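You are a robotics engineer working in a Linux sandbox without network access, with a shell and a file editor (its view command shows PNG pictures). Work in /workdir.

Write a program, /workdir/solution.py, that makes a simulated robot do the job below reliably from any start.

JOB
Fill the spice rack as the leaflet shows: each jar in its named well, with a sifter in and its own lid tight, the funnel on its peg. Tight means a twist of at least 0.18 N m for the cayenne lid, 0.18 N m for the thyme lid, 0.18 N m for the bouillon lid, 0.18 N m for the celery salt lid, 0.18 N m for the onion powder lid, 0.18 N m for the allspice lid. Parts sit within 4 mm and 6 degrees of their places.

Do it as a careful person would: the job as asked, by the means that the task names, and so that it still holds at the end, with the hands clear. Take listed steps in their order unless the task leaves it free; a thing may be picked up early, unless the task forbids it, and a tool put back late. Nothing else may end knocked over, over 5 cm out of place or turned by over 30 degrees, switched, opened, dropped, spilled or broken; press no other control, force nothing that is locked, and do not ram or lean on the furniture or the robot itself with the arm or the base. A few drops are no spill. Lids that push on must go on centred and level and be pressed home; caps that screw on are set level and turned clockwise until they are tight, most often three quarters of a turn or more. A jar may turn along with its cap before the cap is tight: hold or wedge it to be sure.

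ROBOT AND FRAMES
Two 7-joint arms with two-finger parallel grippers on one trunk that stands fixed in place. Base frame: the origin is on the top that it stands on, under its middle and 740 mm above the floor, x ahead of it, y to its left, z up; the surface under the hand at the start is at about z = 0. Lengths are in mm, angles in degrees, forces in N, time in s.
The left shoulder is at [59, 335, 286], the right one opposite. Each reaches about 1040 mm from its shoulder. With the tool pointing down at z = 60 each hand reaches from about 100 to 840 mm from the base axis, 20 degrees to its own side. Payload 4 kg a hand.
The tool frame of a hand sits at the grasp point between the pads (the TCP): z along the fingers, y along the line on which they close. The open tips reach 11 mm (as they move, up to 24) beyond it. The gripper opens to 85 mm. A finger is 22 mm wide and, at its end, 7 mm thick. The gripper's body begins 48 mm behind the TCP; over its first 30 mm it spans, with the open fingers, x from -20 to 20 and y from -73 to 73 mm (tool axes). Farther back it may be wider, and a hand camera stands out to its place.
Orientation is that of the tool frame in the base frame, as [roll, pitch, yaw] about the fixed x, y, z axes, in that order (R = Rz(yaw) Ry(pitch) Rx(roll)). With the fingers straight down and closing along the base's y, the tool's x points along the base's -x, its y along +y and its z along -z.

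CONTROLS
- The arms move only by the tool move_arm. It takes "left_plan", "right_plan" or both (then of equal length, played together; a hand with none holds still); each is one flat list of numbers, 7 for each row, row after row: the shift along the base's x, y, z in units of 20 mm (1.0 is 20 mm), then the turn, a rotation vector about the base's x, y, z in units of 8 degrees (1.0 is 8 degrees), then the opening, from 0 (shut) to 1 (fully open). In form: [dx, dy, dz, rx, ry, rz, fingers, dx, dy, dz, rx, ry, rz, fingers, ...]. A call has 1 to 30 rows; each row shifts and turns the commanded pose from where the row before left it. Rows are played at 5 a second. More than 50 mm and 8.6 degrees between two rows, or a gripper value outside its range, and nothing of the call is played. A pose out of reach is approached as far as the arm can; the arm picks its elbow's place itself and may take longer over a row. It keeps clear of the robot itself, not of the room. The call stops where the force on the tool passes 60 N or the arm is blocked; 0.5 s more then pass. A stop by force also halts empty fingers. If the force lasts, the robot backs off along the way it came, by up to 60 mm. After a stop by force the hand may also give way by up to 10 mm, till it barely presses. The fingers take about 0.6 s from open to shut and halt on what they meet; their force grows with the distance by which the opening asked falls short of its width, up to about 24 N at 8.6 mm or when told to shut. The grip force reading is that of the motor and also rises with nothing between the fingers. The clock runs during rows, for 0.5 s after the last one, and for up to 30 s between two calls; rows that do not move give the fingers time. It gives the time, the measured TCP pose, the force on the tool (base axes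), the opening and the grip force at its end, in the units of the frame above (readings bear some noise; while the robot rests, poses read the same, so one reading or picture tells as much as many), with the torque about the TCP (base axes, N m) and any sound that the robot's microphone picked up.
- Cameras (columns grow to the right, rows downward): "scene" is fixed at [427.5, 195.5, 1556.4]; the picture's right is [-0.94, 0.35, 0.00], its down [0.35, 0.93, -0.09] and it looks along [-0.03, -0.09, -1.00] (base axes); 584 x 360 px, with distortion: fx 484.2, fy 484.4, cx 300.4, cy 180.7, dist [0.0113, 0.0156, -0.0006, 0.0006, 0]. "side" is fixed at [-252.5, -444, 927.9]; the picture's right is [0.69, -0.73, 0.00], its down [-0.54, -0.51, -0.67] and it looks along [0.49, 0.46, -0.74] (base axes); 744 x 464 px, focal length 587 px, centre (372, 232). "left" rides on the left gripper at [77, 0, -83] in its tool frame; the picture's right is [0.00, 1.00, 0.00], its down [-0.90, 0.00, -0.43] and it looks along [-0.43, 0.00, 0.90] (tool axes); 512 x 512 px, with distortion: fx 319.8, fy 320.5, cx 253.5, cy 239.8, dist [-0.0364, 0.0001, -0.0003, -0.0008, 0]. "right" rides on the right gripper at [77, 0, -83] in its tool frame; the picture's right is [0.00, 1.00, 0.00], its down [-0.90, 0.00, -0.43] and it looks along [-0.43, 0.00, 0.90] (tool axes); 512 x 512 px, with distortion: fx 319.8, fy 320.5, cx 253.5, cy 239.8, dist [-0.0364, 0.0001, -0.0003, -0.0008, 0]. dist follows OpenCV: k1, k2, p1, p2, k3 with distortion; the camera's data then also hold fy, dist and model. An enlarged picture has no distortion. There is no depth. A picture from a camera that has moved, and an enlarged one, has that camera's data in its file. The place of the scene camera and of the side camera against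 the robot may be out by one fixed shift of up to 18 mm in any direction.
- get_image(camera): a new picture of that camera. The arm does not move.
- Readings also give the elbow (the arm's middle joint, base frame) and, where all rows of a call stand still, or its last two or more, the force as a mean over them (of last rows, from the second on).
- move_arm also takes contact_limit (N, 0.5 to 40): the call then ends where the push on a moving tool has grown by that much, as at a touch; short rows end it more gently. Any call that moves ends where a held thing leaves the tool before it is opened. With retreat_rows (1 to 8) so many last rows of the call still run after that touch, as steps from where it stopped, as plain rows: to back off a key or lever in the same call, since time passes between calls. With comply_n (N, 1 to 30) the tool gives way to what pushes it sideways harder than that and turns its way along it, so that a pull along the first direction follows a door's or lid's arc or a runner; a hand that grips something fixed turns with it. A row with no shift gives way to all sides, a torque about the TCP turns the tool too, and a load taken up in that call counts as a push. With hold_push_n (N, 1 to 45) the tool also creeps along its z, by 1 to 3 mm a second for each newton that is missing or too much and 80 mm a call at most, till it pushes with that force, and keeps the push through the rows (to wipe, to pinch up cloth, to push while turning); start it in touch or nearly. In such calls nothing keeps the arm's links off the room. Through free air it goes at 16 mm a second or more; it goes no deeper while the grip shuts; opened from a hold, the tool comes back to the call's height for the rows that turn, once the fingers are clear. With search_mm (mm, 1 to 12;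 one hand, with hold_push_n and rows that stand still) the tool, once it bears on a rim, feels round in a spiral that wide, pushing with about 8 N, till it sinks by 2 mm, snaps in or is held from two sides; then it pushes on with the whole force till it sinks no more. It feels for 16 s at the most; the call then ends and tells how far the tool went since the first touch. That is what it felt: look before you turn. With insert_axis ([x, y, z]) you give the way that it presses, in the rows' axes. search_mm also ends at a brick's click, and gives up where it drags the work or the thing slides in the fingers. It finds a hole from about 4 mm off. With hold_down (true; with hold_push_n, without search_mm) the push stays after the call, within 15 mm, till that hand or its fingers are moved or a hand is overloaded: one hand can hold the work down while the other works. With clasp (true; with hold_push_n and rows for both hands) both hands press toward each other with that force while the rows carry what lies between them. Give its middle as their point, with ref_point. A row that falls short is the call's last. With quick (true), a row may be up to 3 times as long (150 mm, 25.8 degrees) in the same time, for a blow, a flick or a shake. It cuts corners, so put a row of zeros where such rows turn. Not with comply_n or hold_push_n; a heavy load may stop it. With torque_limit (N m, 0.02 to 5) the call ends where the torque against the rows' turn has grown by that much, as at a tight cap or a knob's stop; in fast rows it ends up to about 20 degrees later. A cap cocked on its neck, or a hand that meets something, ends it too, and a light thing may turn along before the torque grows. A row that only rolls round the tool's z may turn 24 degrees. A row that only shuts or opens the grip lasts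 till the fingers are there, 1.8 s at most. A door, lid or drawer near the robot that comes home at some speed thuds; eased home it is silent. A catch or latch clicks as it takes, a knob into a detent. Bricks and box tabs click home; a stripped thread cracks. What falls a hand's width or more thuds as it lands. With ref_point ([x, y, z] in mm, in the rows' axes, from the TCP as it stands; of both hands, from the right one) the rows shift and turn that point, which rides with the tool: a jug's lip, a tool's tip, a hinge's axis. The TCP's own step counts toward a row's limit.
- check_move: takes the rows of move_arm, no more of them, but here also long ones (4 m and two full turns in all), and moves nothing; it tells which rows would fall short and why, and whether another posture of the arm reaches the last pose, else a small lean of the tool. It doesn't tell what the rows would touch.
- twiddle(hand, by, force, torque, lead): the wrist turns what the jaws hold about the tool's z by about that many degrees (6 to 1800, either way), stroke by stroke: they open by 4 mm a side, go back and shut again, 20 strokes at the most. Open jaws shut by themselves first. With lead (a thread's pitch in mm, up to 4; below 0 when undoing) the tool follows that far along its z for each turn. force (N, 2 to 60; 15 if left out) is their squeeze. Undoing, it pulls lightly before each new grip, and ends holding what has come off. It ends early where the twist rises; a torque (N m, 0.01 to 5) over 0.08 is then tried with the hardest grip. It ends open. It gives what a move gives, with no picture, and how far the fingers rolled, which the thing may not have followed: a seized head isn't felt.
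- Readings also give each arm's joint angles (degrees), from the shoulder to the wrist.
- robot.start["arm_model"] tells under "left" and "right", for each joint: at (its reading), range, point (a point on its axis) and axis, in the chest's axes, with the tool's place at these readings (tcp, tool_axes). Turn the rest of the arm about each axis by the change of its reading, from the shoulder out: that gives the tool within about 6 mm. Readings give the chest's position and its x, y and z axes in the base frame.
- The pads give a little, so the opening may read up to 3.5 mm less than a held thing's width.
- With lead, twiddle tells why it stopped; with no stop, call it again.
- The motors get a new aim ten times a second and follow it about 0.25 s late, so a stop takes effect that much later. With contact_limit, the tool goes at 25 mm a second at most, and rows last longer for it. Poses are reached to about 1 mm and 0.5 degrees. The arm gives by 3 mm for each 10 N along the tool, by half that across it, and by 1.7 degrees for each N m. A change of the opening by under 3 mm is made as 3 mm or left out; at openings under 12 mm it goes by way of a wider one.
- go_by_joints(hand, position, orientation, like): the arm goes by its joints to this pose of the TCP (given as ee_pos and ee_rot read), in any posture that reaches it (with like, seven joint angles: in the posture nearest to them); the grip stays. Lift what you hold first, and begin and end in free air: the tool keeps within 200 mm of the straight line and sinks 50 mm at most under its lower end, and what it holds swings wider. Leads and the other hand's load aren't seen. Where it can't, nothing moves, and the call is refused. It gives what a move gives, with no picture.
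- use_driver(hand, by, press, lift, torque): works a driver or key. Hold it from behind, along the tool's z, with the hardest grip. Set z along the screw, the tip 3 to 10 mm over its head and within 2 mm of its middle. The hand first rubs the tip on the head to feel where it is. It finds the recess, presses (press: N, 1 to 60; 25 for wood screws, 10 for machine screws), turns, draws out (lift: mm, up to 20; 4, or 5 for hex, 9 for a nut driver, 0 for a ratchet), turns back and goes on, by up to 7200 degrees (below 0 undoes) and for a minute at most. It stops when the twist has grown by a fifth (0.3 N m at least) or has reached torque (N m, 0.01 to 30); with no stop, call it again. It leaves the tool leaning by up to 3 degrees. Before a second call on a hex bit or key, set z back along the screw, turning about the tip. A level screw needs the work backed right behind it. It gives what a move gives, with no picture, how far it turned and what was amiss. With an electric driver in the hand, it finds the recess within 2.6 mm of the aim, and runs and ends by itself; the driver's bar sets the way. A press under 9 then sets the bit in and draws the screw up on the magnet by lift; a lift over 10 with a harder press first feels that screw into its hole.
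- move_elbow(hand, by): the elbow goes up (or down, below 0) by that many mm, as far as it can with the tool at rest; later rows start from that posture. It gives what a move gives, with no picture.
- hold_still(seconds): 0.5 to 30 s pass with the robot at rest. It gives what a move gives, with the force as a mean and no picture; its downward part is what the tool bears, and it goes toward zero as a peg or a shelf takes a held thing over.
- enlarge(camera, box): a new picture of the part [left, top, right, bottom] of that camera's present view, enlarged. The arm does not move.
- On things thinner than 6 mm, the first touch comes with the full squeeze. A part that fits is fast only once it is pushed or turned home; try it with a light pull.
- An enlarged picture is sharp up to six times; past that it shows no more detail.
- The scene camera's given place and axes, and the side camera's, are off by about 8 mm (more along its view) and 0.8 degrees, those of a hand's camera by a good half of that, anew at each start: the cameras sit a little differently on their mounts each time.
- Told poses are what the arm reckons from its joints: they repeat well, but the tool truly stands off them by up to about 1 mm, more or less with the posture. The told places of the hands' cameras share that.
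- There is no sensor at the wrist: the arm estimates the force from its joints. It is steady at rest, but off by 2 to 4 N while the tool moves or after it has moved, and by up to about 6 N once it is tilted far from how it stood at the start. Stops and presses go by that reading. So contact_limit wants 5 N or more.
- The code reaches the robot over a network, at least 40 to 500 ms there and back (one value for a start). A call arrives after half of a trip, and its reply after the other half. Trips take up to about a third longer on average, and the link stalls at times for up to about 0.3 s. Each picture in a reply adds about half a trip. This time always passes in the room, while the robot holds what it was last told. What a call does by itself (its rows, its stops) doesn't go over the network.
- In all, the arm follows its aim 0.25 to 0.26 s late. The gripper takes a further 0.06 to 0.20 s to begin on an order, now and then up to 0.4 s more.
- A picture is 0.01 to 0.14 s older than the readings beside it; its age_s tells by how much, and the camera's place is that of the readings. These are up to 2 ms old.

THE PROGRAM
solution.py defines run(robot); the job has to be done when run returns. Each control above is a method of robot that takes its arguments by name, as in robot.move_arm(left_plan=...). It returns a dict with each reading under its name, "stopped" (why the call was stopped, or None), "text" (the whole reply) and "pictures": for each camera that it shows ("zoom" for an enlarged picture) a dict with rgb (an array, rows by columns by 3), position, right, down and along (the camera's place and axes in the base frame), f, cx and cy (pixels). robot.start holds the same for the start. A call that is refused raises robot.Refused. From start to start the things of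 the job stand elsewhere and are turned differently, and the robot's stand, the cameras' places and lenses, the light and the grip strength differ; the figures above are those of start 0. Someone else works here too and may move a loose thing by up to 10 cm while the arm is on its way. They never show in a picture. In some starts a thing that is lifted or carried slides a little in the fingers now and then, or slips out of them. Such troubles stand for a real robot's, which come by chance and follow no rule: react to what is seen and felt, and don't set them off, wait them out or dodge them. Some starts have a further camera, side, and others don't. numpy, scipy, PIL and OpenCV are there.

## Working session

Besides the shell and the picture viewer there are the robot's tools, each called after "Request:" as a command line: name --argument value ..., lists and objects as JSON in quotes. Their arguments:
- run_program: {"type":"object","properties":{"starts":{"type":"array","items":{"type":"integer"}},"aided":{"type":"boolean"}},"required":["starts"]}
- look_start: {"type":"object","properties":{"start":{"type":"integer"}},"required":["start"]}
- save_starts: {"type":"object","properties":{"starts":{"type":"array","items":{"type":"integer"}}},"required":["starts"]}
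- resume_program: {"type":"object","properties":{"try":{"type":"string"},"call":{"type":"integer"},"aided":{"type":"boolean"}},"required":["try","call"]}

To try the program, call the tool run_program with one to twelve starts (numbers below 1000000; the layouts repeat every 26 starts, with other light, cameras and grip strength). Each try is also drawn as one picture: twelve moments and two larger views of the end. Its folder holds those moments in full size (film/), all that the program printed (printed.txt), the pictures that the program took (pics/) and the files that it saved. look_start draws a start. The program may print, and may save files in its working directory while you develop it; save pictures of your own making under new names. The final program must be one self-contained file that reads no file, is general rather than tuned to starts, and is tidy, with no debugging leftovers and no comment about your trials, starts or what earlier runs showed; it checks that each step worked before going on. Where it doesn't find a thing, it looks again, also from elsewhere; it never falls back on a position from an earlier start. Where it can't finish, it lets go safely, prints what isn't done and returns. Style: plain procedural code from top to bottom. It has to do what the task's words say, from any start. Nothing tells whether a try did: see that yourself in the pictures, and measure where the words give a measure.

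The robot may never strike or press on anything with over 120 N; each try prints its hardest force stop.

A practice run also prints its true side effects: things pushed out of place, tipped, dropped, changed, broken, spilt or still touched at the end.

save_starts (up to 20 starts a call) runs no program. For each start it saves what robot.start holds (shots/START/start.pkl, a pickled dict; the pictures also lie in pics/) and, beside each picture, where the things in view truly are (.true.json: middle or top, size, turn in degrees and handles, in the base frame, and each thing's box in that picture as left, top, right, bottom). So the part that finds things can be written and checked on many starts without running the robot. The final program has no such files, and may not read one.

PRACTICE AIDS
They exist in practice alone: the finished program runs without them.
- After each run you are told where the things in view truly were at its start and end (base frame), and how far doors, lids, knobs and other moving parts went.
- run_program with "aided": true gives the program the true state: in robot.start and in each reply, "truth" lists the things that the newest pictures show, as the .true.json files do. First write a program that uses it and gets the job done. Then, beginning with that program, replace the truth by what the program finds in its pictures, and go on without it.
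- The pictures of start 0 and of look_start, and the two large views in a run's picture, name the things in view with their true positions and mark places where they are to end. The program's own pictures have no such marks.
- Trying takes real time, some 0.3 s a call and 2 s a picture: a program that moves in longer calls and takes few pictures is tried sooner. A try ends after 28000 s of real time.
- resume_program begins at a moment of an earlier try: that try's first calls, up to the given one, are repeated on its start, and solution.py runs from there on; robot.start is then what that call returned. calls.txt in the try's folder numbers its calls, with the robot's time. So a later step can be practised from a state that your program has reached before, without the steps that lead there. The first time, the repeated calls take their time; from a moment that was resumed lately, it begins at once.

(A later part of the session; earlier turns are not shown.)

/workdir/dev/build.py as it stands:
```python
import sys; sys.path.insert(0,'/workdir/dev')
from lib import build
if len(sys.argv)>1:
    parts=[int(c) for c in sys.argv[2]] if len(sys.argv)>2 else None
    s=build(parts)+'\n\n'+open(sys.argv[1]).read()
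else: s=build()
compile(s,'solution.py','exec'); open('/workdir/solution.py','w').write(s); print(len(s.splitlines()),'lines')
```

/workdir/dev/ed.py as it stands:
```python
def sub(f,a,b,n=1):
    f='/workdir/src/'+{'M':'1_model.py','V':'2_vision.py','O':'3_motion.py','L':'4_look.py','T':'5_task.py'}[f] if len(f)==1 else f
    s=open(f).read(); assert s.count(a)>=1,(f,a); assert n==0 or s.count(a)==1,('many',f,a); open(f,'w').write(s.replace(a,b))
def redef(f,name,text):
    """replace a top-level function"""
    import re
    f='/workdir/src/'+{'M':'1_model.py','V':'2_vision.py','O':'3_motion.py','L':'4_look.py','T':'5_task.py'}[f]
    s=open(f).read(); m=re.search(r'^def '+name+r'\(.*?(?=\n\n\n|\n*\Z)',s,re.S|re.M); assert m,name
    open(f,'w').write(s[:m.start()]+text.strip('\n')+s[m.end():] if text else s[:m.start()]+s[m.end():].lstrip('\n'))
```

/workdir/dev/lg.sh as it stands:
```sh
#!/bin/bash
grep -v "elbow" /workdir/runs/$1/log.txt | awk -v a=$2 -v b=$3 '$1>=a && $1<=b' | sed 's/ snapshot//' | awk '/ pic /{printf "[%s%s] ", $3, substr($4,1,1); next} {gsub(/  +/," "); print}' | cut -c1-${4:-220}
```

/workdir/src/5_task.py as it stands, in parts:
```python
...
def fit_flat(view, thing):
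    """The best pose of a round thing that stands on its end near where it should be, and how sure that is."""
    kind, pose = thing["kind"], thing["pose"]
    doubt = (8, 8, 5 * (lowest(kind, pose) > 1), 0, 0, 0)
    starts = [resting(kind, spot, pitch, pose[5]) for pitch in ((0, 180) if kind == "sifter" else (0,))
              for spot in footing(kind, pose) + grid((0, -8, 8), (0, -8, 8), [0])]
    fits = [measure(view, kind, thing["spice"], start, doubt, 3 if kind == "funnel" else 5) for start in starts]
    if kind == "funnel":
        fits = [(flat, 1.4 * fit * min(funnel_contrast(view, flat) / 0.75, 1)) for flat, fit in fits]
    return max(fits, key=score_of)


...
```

View /workdir/v/a.png

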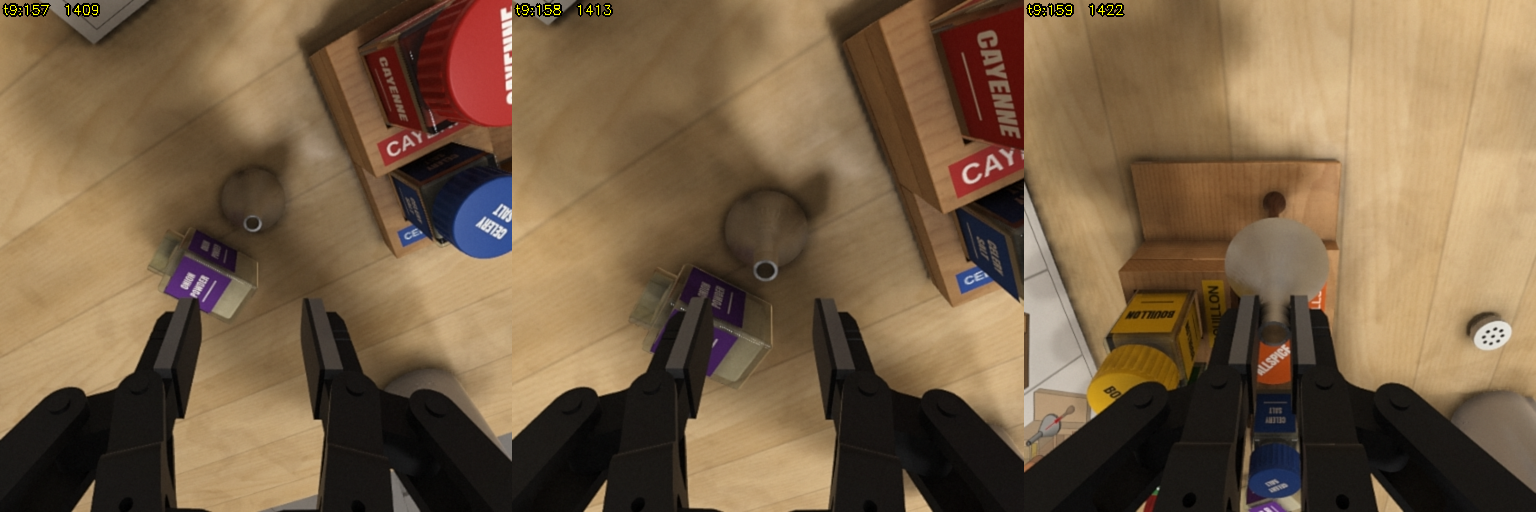

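```bash
cd /workdir/dev; python3 - <<'E'
from ed import *
sub('T','1.4 * fit * min(funnel_contrast','1.7 * fit * min(funnel_contrast')
E
cat mockdrop.py; (time timeout 560 python3 mockdrop.py whole 0 1 2 3 4 5 6 7 8 9 10 11 12 > /tmp/w1.txt 2>&1 &  timeout 560 python3 mockdrop.py whole 13 14 15 16 17 18 19 20 21 22 23 24 25 > /tmp/w2.txt 2>&1; wait); cut -c1-200 /tmp/w1.txt /tmp/w2.txt
```

```text
# mockdrop.py first count [v]: random fallen things, perfect sight; or "mockdrop.py whole n n n" for whole jobs
from lib import *
from mock import Mock
import time,copy,collections
S=module();np.set_printoptions(precision=0,suppress=True,linewidth=200)
W=S.world;verbose='v' in sys.argv; LAY=pickle.load(open('/workdir/dev/layouts.pkl','rb')); N=collections.Counter()
def note(*a):
    if verbose: print('  ',W['readings']['t'],*a)
    if a[0] in ('take','stuck'): N[a[0]]+=1
S.note=note
def bearings(n):
    L=copy.deepcopy(LAY[n]);S.first_views();W.update(rack=L['rack'],leaflet=L['leaflet'],things=[dict(t,hand=None,seat=None,last_seen=t['pose'][:3]) for t in L['things']])
    W['ground']=[t['pose'][:2] for t in W['things']]; return True
S.snapshot=lambda h:None; S.take_note=lambda *v:None; S.locate=lambda v,t:t['pose']; S.look_for=lambda *a,**k:None; S.complete_the_list=lambda *a:None
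S.look_again=lambda h,t:None; S.sits=lambda h,t:True; S.holds=lambda h,k:True
S.take_aim=lambda h,t,sp:S.seat_pose(t['kind'],sp)
def insert(h,t,seat,az,n): S.slide(h,S.holding_stance(t['grip'],seat,az));return True
S.insert=insert
def tighten(h,l):
    s=S.stance_of(h);S.set_fingers(h,60);S.slide(h,s-[0,0,5,60,0]);return True
S.tighten=tighten
_t=S.travel
def travel(h,g):
    ok=_t(h,g)
    if not ok: N['no travel']+=1; note('NO TRAVEL',h,np.array(g),'from',S.stance_of(h),S.held(h) and S.held(h)['kind'])
    return ok
S.travel=travel
_s=S.set_down
def set_down(h,t,*tk):
    p=t['pose'].copy();_s(h,t,*tk);N['relay']+=1;note('relay',h,t['kind'],t['spice'],p,'->',t['pose'],t['hand'])
S.set_down=set_down
_r=S.reading; CL=[None]
def reading(h,n):
    if n=='grip_width' and CL[0]: return np.array(CL[0])
    if n=='grip_width' and S.held(h): return np.array(S.GRIPS[S.held(h)['kind']][2])
    return _r(h,n)
_c=S.close_on
def close_on(h,t,*a):
    CL[0]=S.GRIPS[t['kind']][2]; r=_c(h,t,*a); CL[0]=None; return r
S.close_on=close_on; S.reading=reading
STEPS=[("jar",s) for s in S.SPICES]+[("sifter",s) for s in S.SPICES]+[("lid",s) for s in S.LID_ORDER]+[("funnel",None)]
def setup(n):
    m=Mock(n); S.get_bearings=lambda:bearings(n) and False
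    import io,contextlib
    with contextlib.redirect_stdout(io.StringIO()): S.run(m)
    return m
def seat_steps(k):
    for kind,sp in STEPS[:k]:
        t=next(t for t in W['things'] if S.is_loose(t) and S.is_like(t,S.sort_for(kind,sp))); t.update(seat=(kind,sp),pose=S.seat_pose(kind,sp)-[0,0,5*(kind=='lid'),0,0,0])
def case(seed):
    rng=np.random.default_rng(seed); n=int(rng.integers(26)); k=int(rng.integers(19)); m=setup(n); seat_steps(k); kind,sp=STEPS[k]
    t=next(t for t in W['things'] if S.is_loose(t) and S.is_like(t,S.sort_for(kind,sp))); others=S.without(W['things'],t)
    if kind=='sifter':
        for o in others:
            if o['kind']=='sifter' and S.is_loose(o): o['spice']='other'
    solids=S.fixtures()+[S.thing_solid(o) for o in others]; seat=S.seat_pose(kind,sp)
    for _ in range(3000):
        p=t['pose'][:2]+(seat-t['pose'])[:2]*min(rng.uniform(0,1.3),1)+rng.normal(0,rng.choice([40,70,130]),2)
        if 'rack' in sys.argv: p=S.placed([rng.uniform(-170,170),rng.uniform(-110,100),0],W['rack'])[:2]
        z=max([0]+[s[0][2]+s[2][2] for s in S.rack_solids(W['rack'])[:3] if S.distances(np.array([*p,s[0][2]]),s)<0])
        pitch=rng.choice({'jar':[0,90,90,90],'sifter':[0,180,S.LYING['sifter']],'lid':[0,180,90],'funnel':[0,113,113]}[kind])
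        pose=S.resting(kind,np.array([*p,z]),pitch,rng.uniform(0,360)); pts=S.posed(S.body_points(kind),pose)+[0,0,.5]
        inner=np.vstack([pts,(pts+pts.mean(0))/2])
        if p[0]>-60 and min(S.distances(inner,s).min() for s in solids)>0: break
    t['pose']=pose; N.clear(); t0=time.time(); r0=m.r['t']
    ok=S.fit_part(kind,sp); rel=(np.array([*p,0])-[*W['rack'][:2],0])@S.spin(W['rack'][2])
    if not ok or verbose or N['take']>4 or time.time()-t0>25: print(seed,'OK' if ok else 'FAIL','layout',n,kind,sp,'at',p,'z',z,'pitch',pitch,'yaw',round(pose[5]),'rack frame',rel[:2],dict(N),'t',round(m.r['t']-r0),'cpu',round(time.time()-t0),flush=True)
    return ok,N['take']
if __name__=='__main__':
    if sys.argv[1]=='whole':
        for n in [int(a) for a in sys.argv[2:] if a.isdigit()]:
            t=time.time();m=Mock(n);N.clear();S.get_bearings=lambda:bearings(n);print('== layout',n,end=' ');S.run(m);print('      t',m.r['t'],dict(N),'cpu',round(time.time()-t),flush=True)
    else:
        a,c=int(sys.argv[1]),int(sys.argv[2]); r=np.array([case(s) for s in range(a,a+c)]); print('ok',r[:,0].sum(),'of',c,'mean takes',r[:,1].mean().round(2))
== layout 0 The rack is filled.
      t 389.8 {'take': 21, 'relay': 2} cpu 12
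== layout 1 The rack is filled.
      t 438.8 {'relay': 5, 'take': 23} cpu 14
== layout 2 The rack is filled.
      t 396.9 {'take': 23, 'relay': 4} cpu 14
== layout 3 The rack is filled.
      t 406.8 {'take': 21, 'relay': 2} cpu 12
== layout 4 The rack is filled.
      t 467.4 {'take': 24, 'relay': 5} cpu 15
== layout 5 The rack is filled.
      t 391.1 {'take': 21, 'relay': 2} cpu 9
== layout 6 The rack is filled.
      t 435.7 {'take': 22, 'relay': 3} cpu 10
== layout 7 The rack is filled.
      t 408.2 {'take': 22, 'relay': 3} cpu 11
== layout 8 MOCK limit right 179 521 [ 434. -328.  340.]
The rack is filled.
      t 403.7 {'take': 22, 'relay': 3} cpu 11
== layout 9 MOCK limit left 182 511 [418. 347. 340.]
The rack is filled.
      t 386.6 {'take': 21, 'relay': 2} cpu 13
== layout 10 The rack is filled.
      t 380.5 {'take': 21, 'relay': 2} cpu 10
== layout 11 The rack is filled.
      t 382.3 {'take': 21, 'relay': 2} cpu 11
== layout 12 The rack is filled.
      t 433.4 {'take': 23, 'relay': 4} cpu 15
== layout 13 The rack is filled.
      t 440.5 {'take': 22, 'relay': 3} cpu 12
== layout 14 The rack is filled.
      t 420.8 {'take': 22, 'relay': 3} cpu 10
== layout 15 The rack is filled.
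      t 388.0 {'take': 20, 'relay': 1} cpu 9
== layout 16 The rack is filled.
      t 409.1 {'take': 22, 'relay': 3} cpu 11
== layout 17 The rack is filled.
      t 426.8 {'take': 21, 'relay': 2} cpu 10
== layout 18 The rack is filled.
      t 451.7 {'take': 23, 'relay': 4} cpu 15
== layout 19 The rack is filled.
      t 426.7 {'take': 21, 'relay': 2} cpu 8
== layout 20 The rack is filled.
      t 488.2 {'take': 22, 'relay': 3} cpu 12
== layout 21 MOCK limit right 185 502 [ 405. -363.  340.]
MOCK limit right 179 499 [ 392. -327.  356.]
The rack is filled.
      t 411.3 {'take': 22, 'relay': 3} cpu 9
== layout 22 The rack is filled.
      t 446.0 {'take': 23, 'relay': 4} cpu 13
== layout 23 The rack is filled.
      t 455.6 {'take': 23, 'relay': 4} cpu 14
== layout 24 The rack is filled.
      t 473.1 {'take': 22, 'relay': 3} cpu 12
== layout 25 The rack is filled.
      t 409.0 {'take': 22, 'relay': 3} cpu 11
real	2m38.729s
user	2m35.488s
sys	0m0.173s
```

```bash
cd /workdir; rm -rf src_bak6; cp -r src src_bak6; python3 dev/build.py dev/rec.py; python3 -c "import solution"
```

```text
2014 lines
```

Request:
run_program --starts '[17,19,21,23,24,40,32,33]'

```text
start 17: the program ran to its end; ended at 1326 s after 482 calls; force stops 0; side effects: none; picture: runs/026_start17/film.png
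truly, at the start (base frame, mm): spice rack middle [397.0, 74.0, 31.0], turned -81.0 degrees; cayenne jar middle [246.0, 223.0, 41.0], turned -165.0 degrees; jar sifter middle [358.0, 305.0, 8.0], turned 127.0 degrees; thyme jar middle [235.0, 43.0, 41.0], turned -120.0 degrees; jar sifter middle [139.0, 250.0, 8.0], turned 4.0 degrees; bouillon jar middle [246.0, 135.0, 41.0], turned -95.0 degrees; jar sifter middle [540.0, 468.0, 8.0], turned 174.0 degrees; celery salt jar middle [214.0, 302.0, 41.0], turned -173.0 degrees; jar sifter middle [198.0, -133.0, 8.0], turned 33.0 degrees; onion powder jar middle [138.0, 393.0, 41.0], turned 3.0 degrees; jar sifter middle [112.0, -163.0, 8.0], turned -44.0 degrees; allspice jar middle [351.0, 418.0, 41.0], turned -147.0 degrees; jar sifter middle [288.0, -214.0, 8.0], turned 36.0 degrees; spice funnel middle [134.0, 76.0, 25.0], turned -33.0 degrees; cayenne lid middle [419.0, -259.0, 11.0], turned 74.0 degrees; thyme lid middle [158.0, -48.0, 11.0], turned 46.0 degrees
truly, at the end (base frame, mm): spice rack middle [397.0, 74.0, 31.0], turned -81.0 degrees; cayenne jar middle [429.0, 182.0, 85.0], turned 100.0 degrees; jar sifter middle [441.0, 113.0, 125.0], turned 143.0 degrees; thyme jar middle [440.0, 113.0, 85.0], turned -81.0 degrees; jar sifter middle [353.0, 170.0, 93.0], turned -64.0 degrees; bouillon jar middle [452.0, 44.0, 85.0], turned 10.0 degrees; jar sifter middle [430.0, 182.0, 125.0], turned 175.0 degrees; celery salt jar middle [353.0, 170.0, 53.0], turned 100.0 degrees; jar sifter middle [375.0, 32.0, 93.0], turned 110.0 degrees; onion powder jar middle [364.0, 101.0, 53.0], turned 11.0 degrees; jar sifter middle [364.0, 100.0, 93.0], turned 6.0 degrees; allspice jar middle [375.0, 32.0, 53.0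], turned -169.0 degrees; jar sifter middle [452.0, 44.0, 125.0], turned 21.0 degrees; spice funnel middle [385.0, -38.0, 37.0], turned -108.0 degrees; cayenne lid middle [429.0, 182.0, 126.0], turned 27.0 degrees; thyme lid middle [440.0, 113.0, 126.0], turned 83.0 degrees
The rack is filled.
t 1325.5

start 19: the program ran to its end; ended at 1197 s after 498 calls; force stops 0; side effects: none; picture: runs/026_start19/film.png
truly, at the start (base frame, mm): spice rack middle [399.0, 79.0, 31.0], turned -82.0 degrees; cayenne jar middle [139.0, 178.0, 41.0], turned -132.0 degrees; jar sifter middle [504.0, 458.0, 8.0], turned -12.0 degrees; thyme jar middle [421.0, 302.0, 41.0], turned 5.0 degrees; jar sifter middle [492.0, 302.0, 8.0], turned -99.0 degrees; bouillon jar middle [353.0, 337.0, 41.0], turned 27.0 degrees; jar sifter middle [68.0, 238.0, 8.0], turned 75.0 degrees; celery salt jar middle [492.0, 373.0, 41.0], turned 112.0 degrees; jar sifter middle [315.0, -233.0, 8.0], turned -4.0 degrees; onion powder jar middle [385.0, 451.0, 41.0], turned 98.0 degrees; jar sifter middle [186.0, 83.0, 8.0], turned -17.0 degrees; allspice jar middle [227.0, 175.0, 41.0], turned 140.0 degrees; jar sifter middle [519.0, -423.0, 8.0], turned -23.0 degrees; spice funnel middle [94.0, -208.0, 25.0], turned 58.0 degrees; cayenne lid middle [345.0, -311.0, 11.0], turned -99.0 degrees; thyme lid middle [385.0, -155.0, 11.0], turned 0.0 degrees
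truly, at the end (base frame, mm): spice rack middle [399.0, 79.0, 31.0], turned -82.0 degrees; cayenne jar middle [433.0, 187.0, 85.0], turned -170.0 degrees; jar sifter middle [433.0, 187.0, 125.0], turned -10.0 degrees; thyme jar middle [443.0, 118.0, 85.0], turned 10.0 degrees; jar sifter middle [376.0, 38.0, 93.0], turned -112.0 degrees; bouillon jar middle [453.0, 49.0, 85.0], turned 10.0 degrees; jar sifter middle [356.0, 176.0, 93.0], turned 55.0 degrees; celery salt jar middle [356.0, 176.0, 53.0], turned 100.0 degrees; jar sifter middle [453.0, 49.0, 125.0], turned 74.0 degrees; onion powder jar middle [366.0, 107.0, 53.0], turned 99.0 degrees; jar sifter middle [443.0, 118.0, 125.0], turned 60.0 degrees; allspice jar middle [376.0, 38.0, 53.0], turned 99.0 degrees; jar sifter middle [366.0, 107.0, 93.0], turned -8.0 degrees; spice funnel middle [385.0, -33.0, 37.0], turned 20.0 degrees; cayenne lid middle [433.0, 187.0, 126.0], turned -146.0 degrees; thyme lid middle [443.0, 118.0, 126.0], turned 16.0 degrees
  257.3 grasp failed moved jar [   1.2    0.   111.  -360.    -0.1] 62.4
The rack is filled.
t 1196.6

start 21: the program ran to its end; ended at 1149 s after 465 calls; force stops 0; side effects: none; picture: runs/026_start21/film.png
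truly, at the start (base frame, mm): spice rack middle [421.0, 4.0, 31.0], turned -87.0 degrees; cayenne jar middle [240.0, 239.0, 41.0], turned 46.0 degrees; jar sifter middle [608.0, 253.0, 8.0], turned 167.0 degrees; thyme jar middle [140.0, 126.0, 41.0], turned -13.0 degrees; jar sifter middle [214.0, 351.0, 8.0], turned 23.0 degrees; bouillon jar middle [263.0, 161.0, 41.0], turned 177.0 degrees; jar sifter middle [280.0, -80.0, 8.0], turned -63.0 degrees; celery salt jar middle [262.0, 424.0, 41.0], turned 106.0 degrees; jar sifter middle [319.0, -444.0, 8.0], turned 131.0 degrees; onion powder jar middle [452.0, 268.0, 41.0], turned -88.0 degrees; jar sifter middle [217.0, -12.0, 8.0], turned 96.0 degrees; allspice jar middle [373.0, 241.0, 41.0], turned 9.0 degrees; jar sifter middle [259.0, -172.0, 8.0], turned -4.0 degrees; spice funnel middle [228.0, -375.0, 25.0], turned -165.0 degrees; cayenne lid middle [164.0, -287.0, 11.0], turned 138.0 degrees; thyme lid middle [540.0, -301.0, 11.0], turned 162.0 degrees
truly, at the end (base frame, mm): spice rack middle [421.0, 4.0, 31.0], turned -87.0 degrees; cayenne jar middle [464.0, 109.0, 85.0], turned 5.0 degrees; jar sifter middle [391.0, 35.0, 93.0], turned 78.0 degrees; thyme jar middle [468.0, 39.0, 85.0], turned -87.0 degrees; jar sifter middle [387.0, 105.0, 93.0], turned -38.0 degrees; bouillon jar middle [472.0, -30.0, 85.0], turned -86.0 degrees; jar sifter middle [468.0, 39.0, 125.0], turned -4.0 degrees; celery salt jar middle [387.0, 105.0, 53.0], turned 93.0 degrees; jar sifter middle [394.0, -35.0, 93.0], turned 164.0 degrees; onion powder jar middle [390.0, 35.0, 53.0], turned -85.0 degrees; jar sifter middle [465.0, 109.0, 125.0], turned 172.0 degrees; allspice jar middle [394.0, -35.0, 53.0],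 turned 5.0 degrees; jar sifter middle [472.0, -30.0, 125.0], turned 70.0 degrees; spice funnel middle [397.0, -106.0, 37.0], turned -154.0 degrees; cayenne lid middle [464.0, 109.0, 126.0], turned 164.0 degrees; thyme lid middle [468.0, 39.0, 126.0], turned 41.0 degrees
The rack is filled.
t 1149.3

start 23: the program ran to its end; ended at 1198 s after 466 calls; force stops 0; side effects: none; picture: runs/026_start23/film.png
truly, at the start (base frame, mm): spice rack middle [373.0, 78.0, 31.0], turned 97.0 degrees; cayenne jar middle [98.0, 197.0, 41.0], turned 134.0 degrees; jar sifter middle [330.0, 370.0, 8.0], turned 152.0 degrees; thyme jar middle [252.0, 335.0, 41.0], turned -174.0 degrees; jar sifter middle [444.0, 508.0, 8.0], turned 73.0 degrees; bouillon jar middle [551.0, 355.0, 41.0], turned 47.0 degrees; jar sifter middle [117.0, 94.0, 8.0], turned 146.0 degrees; celery salt jar middle [419.0, 294.0, 41.0], turned 165.0 degrees; jar sifter middle [417.0, -261.0, 8.0], turned 94.0 degrees; onion powder jar middle [341.0, 486.0, 41.0], turned -168.0 degrees; jar sifter middle [475.0, -278.0, 8.0], turned 98.0 degrees; allspice jar middle [187.0, 259.0, 41.0], turned 52.0 degrees; jar sifter middle [442.0, -136.0, 8.0], turned 121.0 degrees; spice funnel middle [173.0, -4.0, 25.0], turned -106.0 degrees; cayenne lid middle [127.0, -252.0, 11.0], turned 133.0 degrees; thyme lid middle [121.0, -107.0, 11.0], turned -90.0 degrees
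truly, at the end (base frame, mm): spice rack middle [373.0, 78.0, 31.0], turned 97.0 degrees; cayenne jar middle [336.0, -29.0, 85.0], turned 8.0 degrees; jar sifter middle [320.0, 110.0, 125.0], turned 154.0 degrees; thyme jar middle [328.0, 40.0, 85.0], turned -172.0 degrees; jar sifter middle [336.0, -29.0, 125.0], turned 60.0 degrees; bouillon jar middle [320.0, 110.0, 85.0], turned 7.0 degrees; jar sifter middle [406.0, 50.0, 93.0], turned 74.0 degrees; celery salt jar middle [414.0, -20.0, 53.0], turned -173.0 degrees; jar sifter middle [414.0, -20.0, 93.0], turned 94.0 degrees; onion powder jar middle [406.0, 49.0, 53.0], turned -172.0 degrees; jar sifter middle [398.0, 118.0, 93.0], turned 100.0 degrees; allspice jar middle [398.0, 119.0, 53.0], turned 97.0 degrees; jar sifter middle [328.0, 40.0, 125.0], turned -179.0 degrees; spice funnel middle [390.0, 190.0, 37.0], turned -31.0 degrees; cayenne lid middle [336.0, -29.0, 126.0], turned 92.0 degrees; thyme lid middle [328.0, 40.0, 126.0], turned -51.0 degrees
The rack is filled.
t 1198.3

start 24: the program ran to its end; ended at 1146 s after 493 calls; force stops 0; side effects: none; picture: runs/026_start24/film.png
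truly, at the start (base frame, mm): spice rack middle [422.0, 172.0, 31.0], turned -85.0 degrees; cayenne jar middle [425.0, 538.0, 41.0], turned 47.0 degrees; jar sifter middle [164.0, 391.0, 8.0], turned 45.0 degrees; thyme jar middle [439.0, 399.0, 41.0], turned -81.0 degrees; jar sifter middle [238.0, 276.0, 8.0], turned 153.0 degrees; bouillon jar middle [263.0, 461.0, 41.0], turned -159.0 degrees; jar sifter middle [133.0, 120.0, 8.0], turned -157.0 degrees; celery salt jar middle [280.0, 189.0, 41.0], turned -164.0 degrees; jar sifter middle [182.0, -219.0, 8.0], turned 73.0 degrees; onion powder jar middle [183.0, 204.0, 41.0], turned 53.0 degrees; jar sifter middle [188.0, 21.0, 8.0], turned 69.0 degrees; allspice jar middle [157.0, 583.0, 41.0], turned -50.0 degrees; jar sifter middle [364.0, -310.0, 8.0], turned 68.0 degrees; spice funnel middle [269.0, 82.0, 25.0], turned -84.0 degrees; cayenne lid middle [484.0, -281.0, 11.0], turned 9.0 degrees; thyme lid middle [203.0, -103.0, 11.0], turned 145.0 degrees
truly, at the end (base frame, mm): spice rack middle [422.0, 172.0, 31.0], turned -85.0 degrees; cayenne jar middle [462.0, 278.0, 85.0], turned 6.0 degrees; jar sifter middle [385.0, 272.0, 93.0], turned -34.0 degrees; thyme jar middle [468.0, 208.0, 85.0], turned -84.0 degrees; jar sifter middle [390.0, 202.0, 93.0], turned 80.0 degrees; bouillon jar middle [473.0, 139.0, 85.0], turned -175.0 degrees; jar sifter middle [397.0, 132.0, 93.0], turned 127.0 degrees; celery salt jar middle [385.0, 272.0, 53.0], turned -85.0 degrees; jar sifter middle [468.0, 208.0, 125.0], turned 136.0 degrees; onion powder jar middle [390.0, 202.0, 53.0], turned 6.0 degrees; jar sifter middle [473.0, 138.0, 125.0], turned 159.0 degrees; allspice jar middle [396.0, 132.0,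 53.0], turned -85.0 degrees; jar sifter middle [462.0, 278.0, 125.0], turned 170.0 degrees; spice funnel middle [401.0, 62.0, 37.0], turned -25.0 degrees; cayenne lid middle [462.0, 278.0, 126.0], turned 46.0 degrees; thyme lid middle [468.0, 208.0, 126.0], turned 169.0 degrees
  922.7 STOP go_by_joints [array([ 202.4, -103.9,  141.8,  -70.8,   -0.2])] refused: it found no way there; nothing moved
The rack is filled.
t 1145.7

start 40: the program ran to its end; ended at 1098 s after 464 calls; force stops 0; side effects: none; picture: runs/026_start40/film.png
truly, at the start (base frame, mm): spice rack middle [413.0, 58.0, 31.0], turned -81.0 degrees; cayenne jar middle [408.0, 258.0, 41.0], turned 128.0 degrees; jar sifter middle [439.0, 413.0, 8.0], turned -147.0 degrees; thyme jar middle [160.0, 406.0, 41.0], turned 147.0 degrees; jar sifter middle [287.0, 277.0, 8.0], turned -45.0 degrees; bouillon jar middle [493.0, 293.0, 41.0], turned 7.0 degrees; jar sifter middle [331.0, 450.0, 8.0], turned 97.0 degrees; celery salt jar middle [135.0, 261.0, 41.0], turned 3.0 degrees; jar sifter middle [327.0, -165.0, 8.0], turned -113.0 degrees; onion powder jar middle [311.0, 373.0, 41.0], turned 104.0 degrees; jar sifter middle [442.0, -329.0, 8.0], turned -95.0 degrees; allspice jar middle [193.0, 155.0, 41.0], turned 164.0 degrees; jar sifter middle [104.0, -188.0, 8.0], turned 107.0 degrees; spice funnel middle [168.0, 20.0, 25.0], turned -83.0 degrees; cayenne lid middle [230.0, -56.0, 11.0], turned 120.0 degrees; thyme lid middle [304.0, -398.0, 11.0], turned 141.0 degrees
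truly, at the end (base frame, mm): spice rack middle [413.0, 58.0, 31.0], turned -81.0 degrees; cayenne jar middle [445.0, 166.0, 85.0], turned -171.0 degrees; jar sifter middle [379.0, 84.0, 93.0], turned -141.0 degrees; thyme jar middle [456.0, 97.0, 85.0], turned 11.0 degrees; jar sifter middle [468.0, 28.0, 125.0], turned -102.0 degrees; bouillon jar middle [467.0, 28.0, 85.0], turned 11.0 degrees; jar sifter middle [390.0, 16.0, 93.0], turned 84.0 degrees; celery salt jar middle [368.0, 154.0, 53.0], turned 11.0 degrees; jar sifter middle [445.0, 166.0, 125.0], turned -140.0 degrees; onion powder jar middle [379.0, 85.0, 53.0], turned 101.0 degrees; allspice jar middle [390.0, 16.0, 53.0], turned 101.0 degrees; spice funnel middle [401.0, -54.0, 37.0], turned -147.0 degrees; cayenne lid middle [445.0, 166.0, 126.0], turned -7.0 degrees; thyme lid middle [456.0, 97.0, 126.0], turned 124.0 degrees; bouillon lid middle [467.0, 28.0, 126.0], turned 78.0 degrees; celery salt lid middle [368.0, 154.0, 94.0], turned 102.0 degrees
  262.4 grasp failed moved jar [   0.5   -0.9  109.7 -360.2   -0.5] 62.5
The rack is filled.
t 1097.9

start 32: the program ran to its end; ended at 1453 s after 574 calls; force stops 0; side effects: none; picture: runs/026_start32/film.png
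truly, at the start (base frame, mm): spice rack middle [397.0, -345.0, 31.0], turned -96.0 degrees; cayenne jar middle [209.0, -328.0, 41.0], turned 109.0 degrees; jar sifter middle [424.0, -37.0, 8.0], turned 143.0 degrees; thyme jar middle [488.0, -140.0, 41.0], turned -2.0 degrees; jar sifter middle [225.0, -258.0, 8.0], turned -178.0 degrees; bouillon jar middle [385.0, 69.0, 41.0], turned 137.0 degrees; jar sifter middle [528.0, -34.0, 8.0], turned -12.0 degrees; celery salt jar middle [376.0, -116.0, 41.0], turned 27.0 degrees; jar sifter middle [316.0, -644.0, 8.0], turned -159.0 degrees; onion powder jar middle [256.0, -113.0, 41.0], turned 54.0 degrees; jar sifter middle [297.0, -553.0, 8.0], turned 12.0 degrees; allspice jar middle [74.0, -77.0, 41.0], turned 122.0 degrees; jar sifter middle [161.0, -718.0, 8.0], turned -103.0 degrees; spice funnel middle [213.0, -498.0, 25.0], turned -67.0 degrees; cayenne lid middle [570.0, -617.0, 11.0], turned 120.0 degrees; thyme lid middle [366.0, -810.0, 11.0], turned -5.0 degrees
truly, at the end (base frame, mm): spice rack middle [397.0, -345.0, 31.0], turned -96.0 degrees; cayenne jar middle [456.0, -249.0, 85.0], turned 86.0 degrees; thyme jar middle [449.0, -319.0, 85.0], turned -5.0 degrees; bouillon jar middle [442.0, -388.0, 85.0], turned 84.0 degrees; jar sifter middle [365.0, -380.0, 93.0], turned -57.0 degrees; celery salt jar middle [378.0, -241.0, 53.0], turned -5.0 degrees; jar sifter middle [442.0, -388.0, 125.0], turned -113.0 degrees; onion powder jar middle [371.0, -311.0, 53.0], turned -5.0 degrees; jar sifter middle [371.0, -311.0, 93.0], turned 42.0 degrees; allspice jar middle [364.0, -380.0, 53.0], turned 174.0 degrees; jar sifter middle [455.0, -249.0, 125.0], turned -26.0 degrees; spice funnel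 middle [358.0, -451.0, 37.0], turned -103.0 degrees; cayenne lid middle [456.0, -249.0, 126.0], turned -49.0 degrees; thyme lid middle [449.0, -319.0, 126.0], turned -5.0 degrees; bouillon lid middle [442.0, -388.0, 126.0], turned -162.0 degrees; celery salt lid middle [378.0, -241.0, 94.0], turned 66.0 degrees
  334.7 STOP move_arm [array([ 116.3, -158.9,  169.6,  100.4,    0.2])] stopped in row 7 (right hand): the held thing left the tool; the commanded pos
  334.7 slipped jar [ 116.3 -158.9  169.6  100.4    0.2] 0.0
  334.7 lose jar allspice [ 115.7 -158.9]
  395.2 lose jar allspice [185.  -25.4]
  472.3 grasp failed moved jar [ -0.7  -0.3 109.3   0.1   0. ] 62.3
 1346.0 STOP move_arm [array([ 269.3, -253.4,  116. ,   23.4,    0.1])] stopped in row 4 (right hand): the held thing left the tool; the commanded pos
 1346.0 slipped funnel [ 269.3 -253.4  116.    23.4    0.1] 0.0
 1346.0 lose funnel None [ 269.5 -253.3]
The rack is filled.
t 1453.3

start 33: the program ran to its end; ended at 2785 s after 1123 calls; force stops 4, the hardest at 72 N; side effects: none; picture: runs/026_start33/film.png
truly, at the start (base frame, mm): spice rack middle [383.0, 118.0, 31.0], turned -93.0 degrees; cayenne jar middle [418.0, 402.0, 41.0], turned 168.0 degrees; jar sifter middle [232.0, 352.0, 8.0], turned -90.0 degrees; thyme jar middle [298.0, 428.0, 41.0], turned -156.0 degrees; jar sifter middle [495.0, 436.0, 8.0], turned 22.0 degrees; bouillon jar middle [252.0, 157.0, 41.0], turned 159.0 degrees; jar sifter middle [105.0, 446.0, 8.0], turned 5.0 degrees; celery salt jar middle [537.0, 551.0, 41.0], turned -150.0 degrees; jar sifter middle [213.0, 227.0, 8.0], turned -18.0 degrees; onion powder jar middle [203.0, 611.0, 41.0], turned 123.0 degrees; jar sifter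 middle [545.0, -132.0, 8.0], turned 70.0 degrees; allspice jar middle [288.0, 541.0, 41.0], turned -37.0 degrees; jar sifter middle [295.0, -174.0, 8.0], turned 29.0 degrees; spice funnel middle [135.0, 172.0, 25.0], turned 55.0 degrees; cayenne lid middle [377.0, -108.0, 11.0], turned -152.0 degrees; thyme lid middle [148.0, 27.0, 11.0], turned 90.0 degrees
truly, at the end (base frame, mm): spice rack middle [383.0, 118.0, 31.0], turned -93.0 degrees; cayenne jar middle [438.0, 218.0, 85.0], turned 178.0 degrees; jar sifter middle [356.0, 152.0, 93.0], turned 169.0 degrees; thyme jar middle [185.0, 110.0, 22.0], turned -61.0 degrees; jar sifter middle [430.0, 78.0, 125.0], turned 9.0 degrees; bouillon jar middle [430.0, 78.0, 85.0], turned 179.0 degrees; jar sifter middle [360.0, 222.0, 93.0], turned -82.0 degrees; celery salt jar middle [360.0, 222.0, 53.0], turned 177.0 degrees; jar sifter middle [352.0, 82.0, 93.0], turned -93.0 degrees; onion powder jar middle [356.0, 151.0, 53.0], turned 89.0 degrees; jar sifter middle [438.0, 217.0, 125.0], turned 116.0 degrees; allspice jar middle [352.0, 82.0, 53.0], turned -93.0 degrees; jar sifter middle [164.0, 148.0, 21.0], turned 39.0 degrees; spice funnel middle [349.0, 11.0, 37.0], turned 100.0 degrees; cayenne lid middle [438.0, 218.0, 126.0], turned -155.0 degrees; thyme lid middle [164.0, 149.0, 22.0], turned -151.0 degrees
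3.2  54.7]
 1164.9 grasp failed not there lid [  -0.5    0.   109.8 -360.4   -0. ] 62.1
 1167.5 lose lid thyme [164.1  57. ]
 1211.3 STOP move_arm [array([187.9,  24.4,  42.3, 120.2,  59.4])] stopped in row 1 (right hand): the force on the tool passed its limit at 60 N (the 
 1227.7 grasp failed not there lid [  -0.5    0.7  110.5 -360.     0.1] 62.1
 1230.3 lose lid thyme [192.9  24.8]
 1291.6 grasp failed not there lid [  -0.     0.3  110.3 -360.    -0.2] 62.1
 1294.6 lose lid thyme [193.1  -2.7]
 1335.7 STOP move_arm [array([185. ,  37.9,  53.5, 120.3,  60. ])] stopped in row 1 (right hand): the force on the tool passed its limit at 64 N (the 
 1353.1 grasp failed not there lid [  -1.1   -0.   109.8 -360.1    0. ] 62.4
 1355.9 lose lid thyme [191.   26.1]
 1417.5 STOP move_arm [array([176.9,  10.1,  43. , 118.8,  59.5])] stopped in row 1 (right hand): the force on the tool passed its limit at 72 N (the 
 1434.1 grasp failed not there lid [  -0.1   -0.3  110.1 -359.9   -0.2] 62.4
 1437.1 lose lid thyme [164.1  -5. ]
 1488.1 grasp failed not there lid [   0.4    0.5  110.8 -359.6   -0.1] 61.4
 1490.5 lose lid thyme [166.7  -4. ]
 1537.0 lose lid thyme [166.   -6.6]
 1593.5 grasp failed not there lid [   0.1   -1.1  109.3 -359.7   -0.3] 62.4
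 1597.0 lose lid thyme [165.6  -3.7]
 1639.2 lose lid thyme [169.7  46.5]
 1689.7 STOP move_arm [array([184.5,  37.2,  53.9, 120.6,  61.7])] stopped in row 1 (right hand): the force on the tool passed its limit at 70 N (the 
 1706.0 grasp failed not there lid [  -0.1   -0.5  109.2 -360.    -0.5] 62.4
 1709.0 lose lid thyme [168.   21.7]
 1723.5 FAILED lid thyme
 1906.8 grasp failed not there lid [  -0.1    0.2  110.  -360.1   -0.3] 62.4
 1909.4 lose lid thyme [161.3  55.2]
 1964.5 grasp failed not there lid [   0.3   -0.6  110.3 -360.3    0. ] 62.4
 1967.0 lose lid thyme [162.7  21.8]
 2018.7 lose lid thyme [166.7  84.6]
 2070.0 lose lid thyme [159.9 117.3]
 2117.3 lose lid thyme [159.5 147.4]
 2167.8 lose lid thyme [167.4  83.7]
 2214.3 lose lid thyme [159.1 117.8]
 2263.0 lose lid thyme [159.7 147.6]
 2312.7 lose lid thyme [194.  117.4]
 2361.3 lose lid thyme [163.5  87.5]
 2408.8 lose lid thyme [159.1 116.6]
 2458.8 lose lid thyme [138.5 176.3]
 2513.9 lose lid thyme [160.1 176.3]
 2563.4 lose lid thyme [165.  146.3]
 2606.9 lose lid thyme [164.2 145.9]
 2656.8 lose lid thyme [135.9 166.9]
 2708.5 lose lid thyme [164.3 144.2]
 2752.7 lose lid thyme [164.2 146.3]
 2769.1 FAILED lid thyme
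Not done: thyme lid
t 2784.4
```

```bash
cd /workdir/dev; grep -n "thyme" ../runs/026_start33/log.txt | head -20 | cut -c1-170; ./lg.sh 026_start33 900 1240 190 | head -90
```

```text
35:  133.7     jar thyme [297.7 427.8  27. ]
46:  133.7     lid thyme [148.  27.   0.]
70:  220.5 take jar thyme left [297.7 427.8  72.1  27.    0. ] 62 [297.7 427.8   0.    0.    0.   27. ]
72:  225.1 locate jar thyme [297.1 428.2   0.    0.    0.   23.8] [-0.7  0.4 -3.2] 0.95
74:  230.8 locate jar thyme [297.1 427.9   0.    0.    0.   23.6] [ 0.1 -0.3 -0.2] 0.94
77:  240.7 seat jar thyme [-0.5  0.2 -0.1  0.   0.  -0.2] 0.85
80:  254.2 check jar thyme [ 0.5 -0.8  0.9  0.   0.   0.1] 1.00
81:  254.2 done jar thyme
142:  430.4 take sifter thyme left [ 295.3 -174.2   32.1  296.9    0. ] 54 [ 295.3 -174.2    0.     0.     0.     0. ]
150:  456.8 seat sifter thyme [ 0.3 -0.5 -0.6  0.   0.   0. ] 0.97
153:  470.2 check sifter thyme [ 0.4 -0.6 -0.5  0.   0.  25. ] 1.00
154:  470.2 done sifter thyme
291: 1016.2 take lid thyme left [148.   27.   32.5 326.9   0. ] 62 [148.  27.   0.   0.   0.   0.]
293: 1021.7 locate flat lid thyme [147.4  26.7   0.    0.    0.    0. ] [-0.5 -0.2  0. ] 1.00
296: 1027.0 locate flat lid thyme [147.4  26.6   0.    0.    0.    0. ] [-0.1 -0.1  0. ] 1.00
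300: 1037.1 seat lid thyme [ 1.1 -0.7 -0.1  0.   0.   0. ] 1.00
304: 1049.9 seat lid thyme [-0.6 -1.5 -0.   0.   0.   0. ] 0.25
308: 1056.1 seat lid thyme [-0.9 -0.7  0.   0.   0.   0. ] 0.33
312: 1062.2 seat lid thyme [-0.1 -0.2 -0.   0.   0.   0. ] 0.35
314: 1078.9 take lid thyme left [193.2  54.7  32.5 296.7   0. ] 62 [193.2  54.7   0.    0.    0.  -60.2]
 903.6 insert lid [0. 0.] touch -0.40 gap -0.50 [ 0.7 0.3 -0.5 -359.9 -0.2] [-3. 1.9 10.9]
 939.9 twiddle 443.00 the twist at the wrist rose to the torque asked for [ 0.9 1.6 -7.5 137.3 0. ]
[89l]  942.7 check lid celery salt [-0.1 1.7 0.9 0. 0. -0. ] 0.96
 942.7 done lid celery salt
 942.7 take lid bouillon left [183.3 -48.8 32.5 281.9 0. ] 62 [183.3 -48.8 0. 0. 0. 0. ]
[90l]  950.9 locate flat lid bouillon [182.1 -49.3 0. 0. 0. 0. ] [-1.1 -0.5 0. ] 0.98
 950.9 hollow 0.00
[91l]  955.7 locate flat lid bouillon [182.1 -48.9 0. 0. 0. 0. ] [-0.1 0.4 0. ] 1.00
 955.7 hollow 0.03
[92l]  966.9 held lid [-0.3 -0.3 0.4] -0.05 0.97
 966.9 seat lid bouillon [ 0.8 -1.2 -0.1 0. 0. 0. ] 1.00
 977.0 insert lid [0. 0.] touch -0.25 gap -0.26 [ 0.4 0.3 -0.3 -359.8 -0.2] [-0.8 2.1 8.9]
 1013.4 twiddle 432.00 the twist at the wrist rose to the torque asked for [ 0. 1.3 -9.5 135.3 0.3]
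[93l]  1016.2 check lid bouillon [ 0.7 1.1 -0.9 0. 0. 0. ] 0.83
 1016.2 done lid bouillon
 1016.2 take lid thyme left [148. 27. 32.5 326.9 0. ] 62 [148. 27. 0. 0. 0. 0.]
[94l]  1021.7 locate flat lid thyme [147.4 26.7 0. 0. 0. 0. ] [-0.5 -0.2 0. ] 1.00
 1021.7 hollow 0.00
[95l]  1027.0 locate flat lid thyme [147.4 26.6 0. 0. 0. 0. ] [-0.1 -0.1 0. ] 1.00
 1027.0 hollow 0.00
[96l]  1037.1 held lid [-0.1 -0.5 0.4] -0.19 0.91
 1037.1 seat lid thyme [ 1.1 -0.7 -0.1 0. 0. 0. ] 1.00
 1047.0 insert lid [0. 0.] touch 3.70 gap 3.61 [ 0.5 -0.3 3.6 -359.5 -0. ] [-4. -0.6 10.3]
[97l]  1049.9 held lid [ 0.4 0.5 -0.8] 0.60 0.97
 1049.9 seat lid thyme [-0.6 -1.5 -0. 0. 0. 0. ] 0.25
[98l] [99l]  1056.1 held lid [-0.2 -0.1 -0.2] 0.23 0.97
 1056.1 seat lid thyme [-0.9 -0.7 0. 0. 0. 0. ] 0.33
[100l] [101l]  1062.2 held lid [0. 0.9 0.3] 0.02 0.94
 1062.2 seat lid thyme [-0.1 -0.2 -0. 0. 0. 0. ] 0.35
[102l]  1078.9 take lid thyme left [193.2 54.7 32.5 296.7 0. ] 62 [193.2 54.7 0. 0. 0. -60.2]
[103l]  1080.8 locate flat lid thyme [188.2 62.5 0. 0. 0. -60.2] [-5. 7.8 0. ] 0.26
 1080.8 grasp failed not there lid [ -0.3 0.2 109.6 -360. -0.1] 62.4
 1083.8 lose lid thyme [193.2 54.7]
[104l] [105l] [106l]  1098.8 candidate lid [185.6 62.9 0. ] [191.6 62.9 22. ] [ 90. 120.] 3 0.91
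 1098.8 candidate lid [214.8 13.2 0. ] [216.8 11.2 22. ] [ 90. 117.] 3 0.66
 1098.8 take lid thyme right [189.6 66.3 36.5 120. -15. ] 62 [196.8 53.8 22. 0. 90. 120. ]
[107r]  1126.7 locate flat lid thyme [194.9 52.7 0. 0. 0. 120. ] [ 3.4 -10.2 -11.5] 0.50
 1126.7 locate fallen lid thyme [196.8 53.8 22. 0. 90. 120. ] 1.00 0.91
 1126.7 hollow 0.33
[108r]  1131.7 locate flat lid thyme [194.9 51.1 0. 0. 0. 120. ] [ 3.4 -11.8 -11.5] 0.37
 1131.7 locate fallen lid thyme [196.8 53.8 22. 0. 90. 120. ] 1.00 0.93
 1131.7 hollow 0.08
 1146.2 NO TRAVEL right [200.8 43.8 43.2 120. 60. ] at [202.2 42.7 53.5 120. 57.6] [-10.8 76. -56.2 130.5 -62.6 2.2 165. ]
 1152.2 take lid thyme right [164.1 57. 32.5 431.7 0. ] 62 [164.1 57. 0. 0. 0. 120.2]
[109r]  1164.9 locate flat lid thyme [163.2 51.7 0. 0. 0. 120.2] [-0.9 -5.3 0. ] 0.26
 1164.9 grasp failed not there lid [ -0.5 0. 109.8 -360.4 -0. ] 62.1
 1167.5 lose lid thyme [164.1 57. ]
[110r] [111r] [112r]  1182.7 candidate lid [160.7 48.3 0. ] [168.7 52.3 22. ] [ 90. 120.] 3 0.90
 1182.7 candidate lid [193.9 -1.7 0. ] [197.9 -5.7 22. ] [ 90. 114.] 3 0.59
 1182.7 take lid thyme right [166.7 55.7 36.5 120. -15. ] 62 [173.9 43.2 22. 0. 90. 120. ]
[113r]  1189.7 locate flat lid thyme [171.4 43.6 0. 0. 0. 120. ] [ 2.7 -8.7 -11.5] 0.48
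 1189.7 locate fallen lid thyme [173.9 43.2 22. 0. 90. 120. ] 1.00 0.88
 1189.7 hollow 0.31
[114r]  1194.8 locate flat lid thyme [171.2 41.3 0. 0. 0. 120. ] [ 2.5 -11. -11.5] 0.30
 1194.8 locate fallen lid thyme [173.9 43.2 22. 0. 90. 120. ] 1.00 0.91
 1194.8 hollow 0.06
 1208.7 NO TRAVEL right [170.8 43.8 43.9 120. 60. ] at [171.3 42.9 52.1 120.8 57.3] [ -9.1 78.9 -58.1 134.7 -10.1 -5.8 112.8]
 1209.9 NO TRAVEL right [200.8 43.8 43.9 120. 60. ] at [186.5 44.3 52.7 120.2 60. ] [-12. 81. -58.1 132. -8.2 -1.3 113.1]
 1211.3 STOP move_arm [array([187.9, 24.4, 42.3, 120.2, 59.4])] stopped in row 1 (right hand): the force on the tool passed its limit at 60 N (the readings are from after the stop); the comm
 1211.3 NO TRAVEL right [170.8 13.8 43.9 120. 60. ] at [187.9 24.4 42.3 120.2 59.4] [-14.7 81.6 -56. 133.3 -5.8 -1.1 114.3]
 1217.1 take lid thyme right [192.9 24.8 32.5 431.7 0. ] 62 [192.9 24.8 0. 0. 0. 120.1]
[115r]  1227.7 locate flat lid thyme [191. 22. 0. 0. 0. 120.1] [-1.9 -2.9 0. ] 0.35
 1227.7 grasp failed not there lid [ -0.5 0.7 110.5 -360. 0.1] 62.1
 1230.3 lose lid thyme [192.9 24.8]
[116r] [117r] 
```

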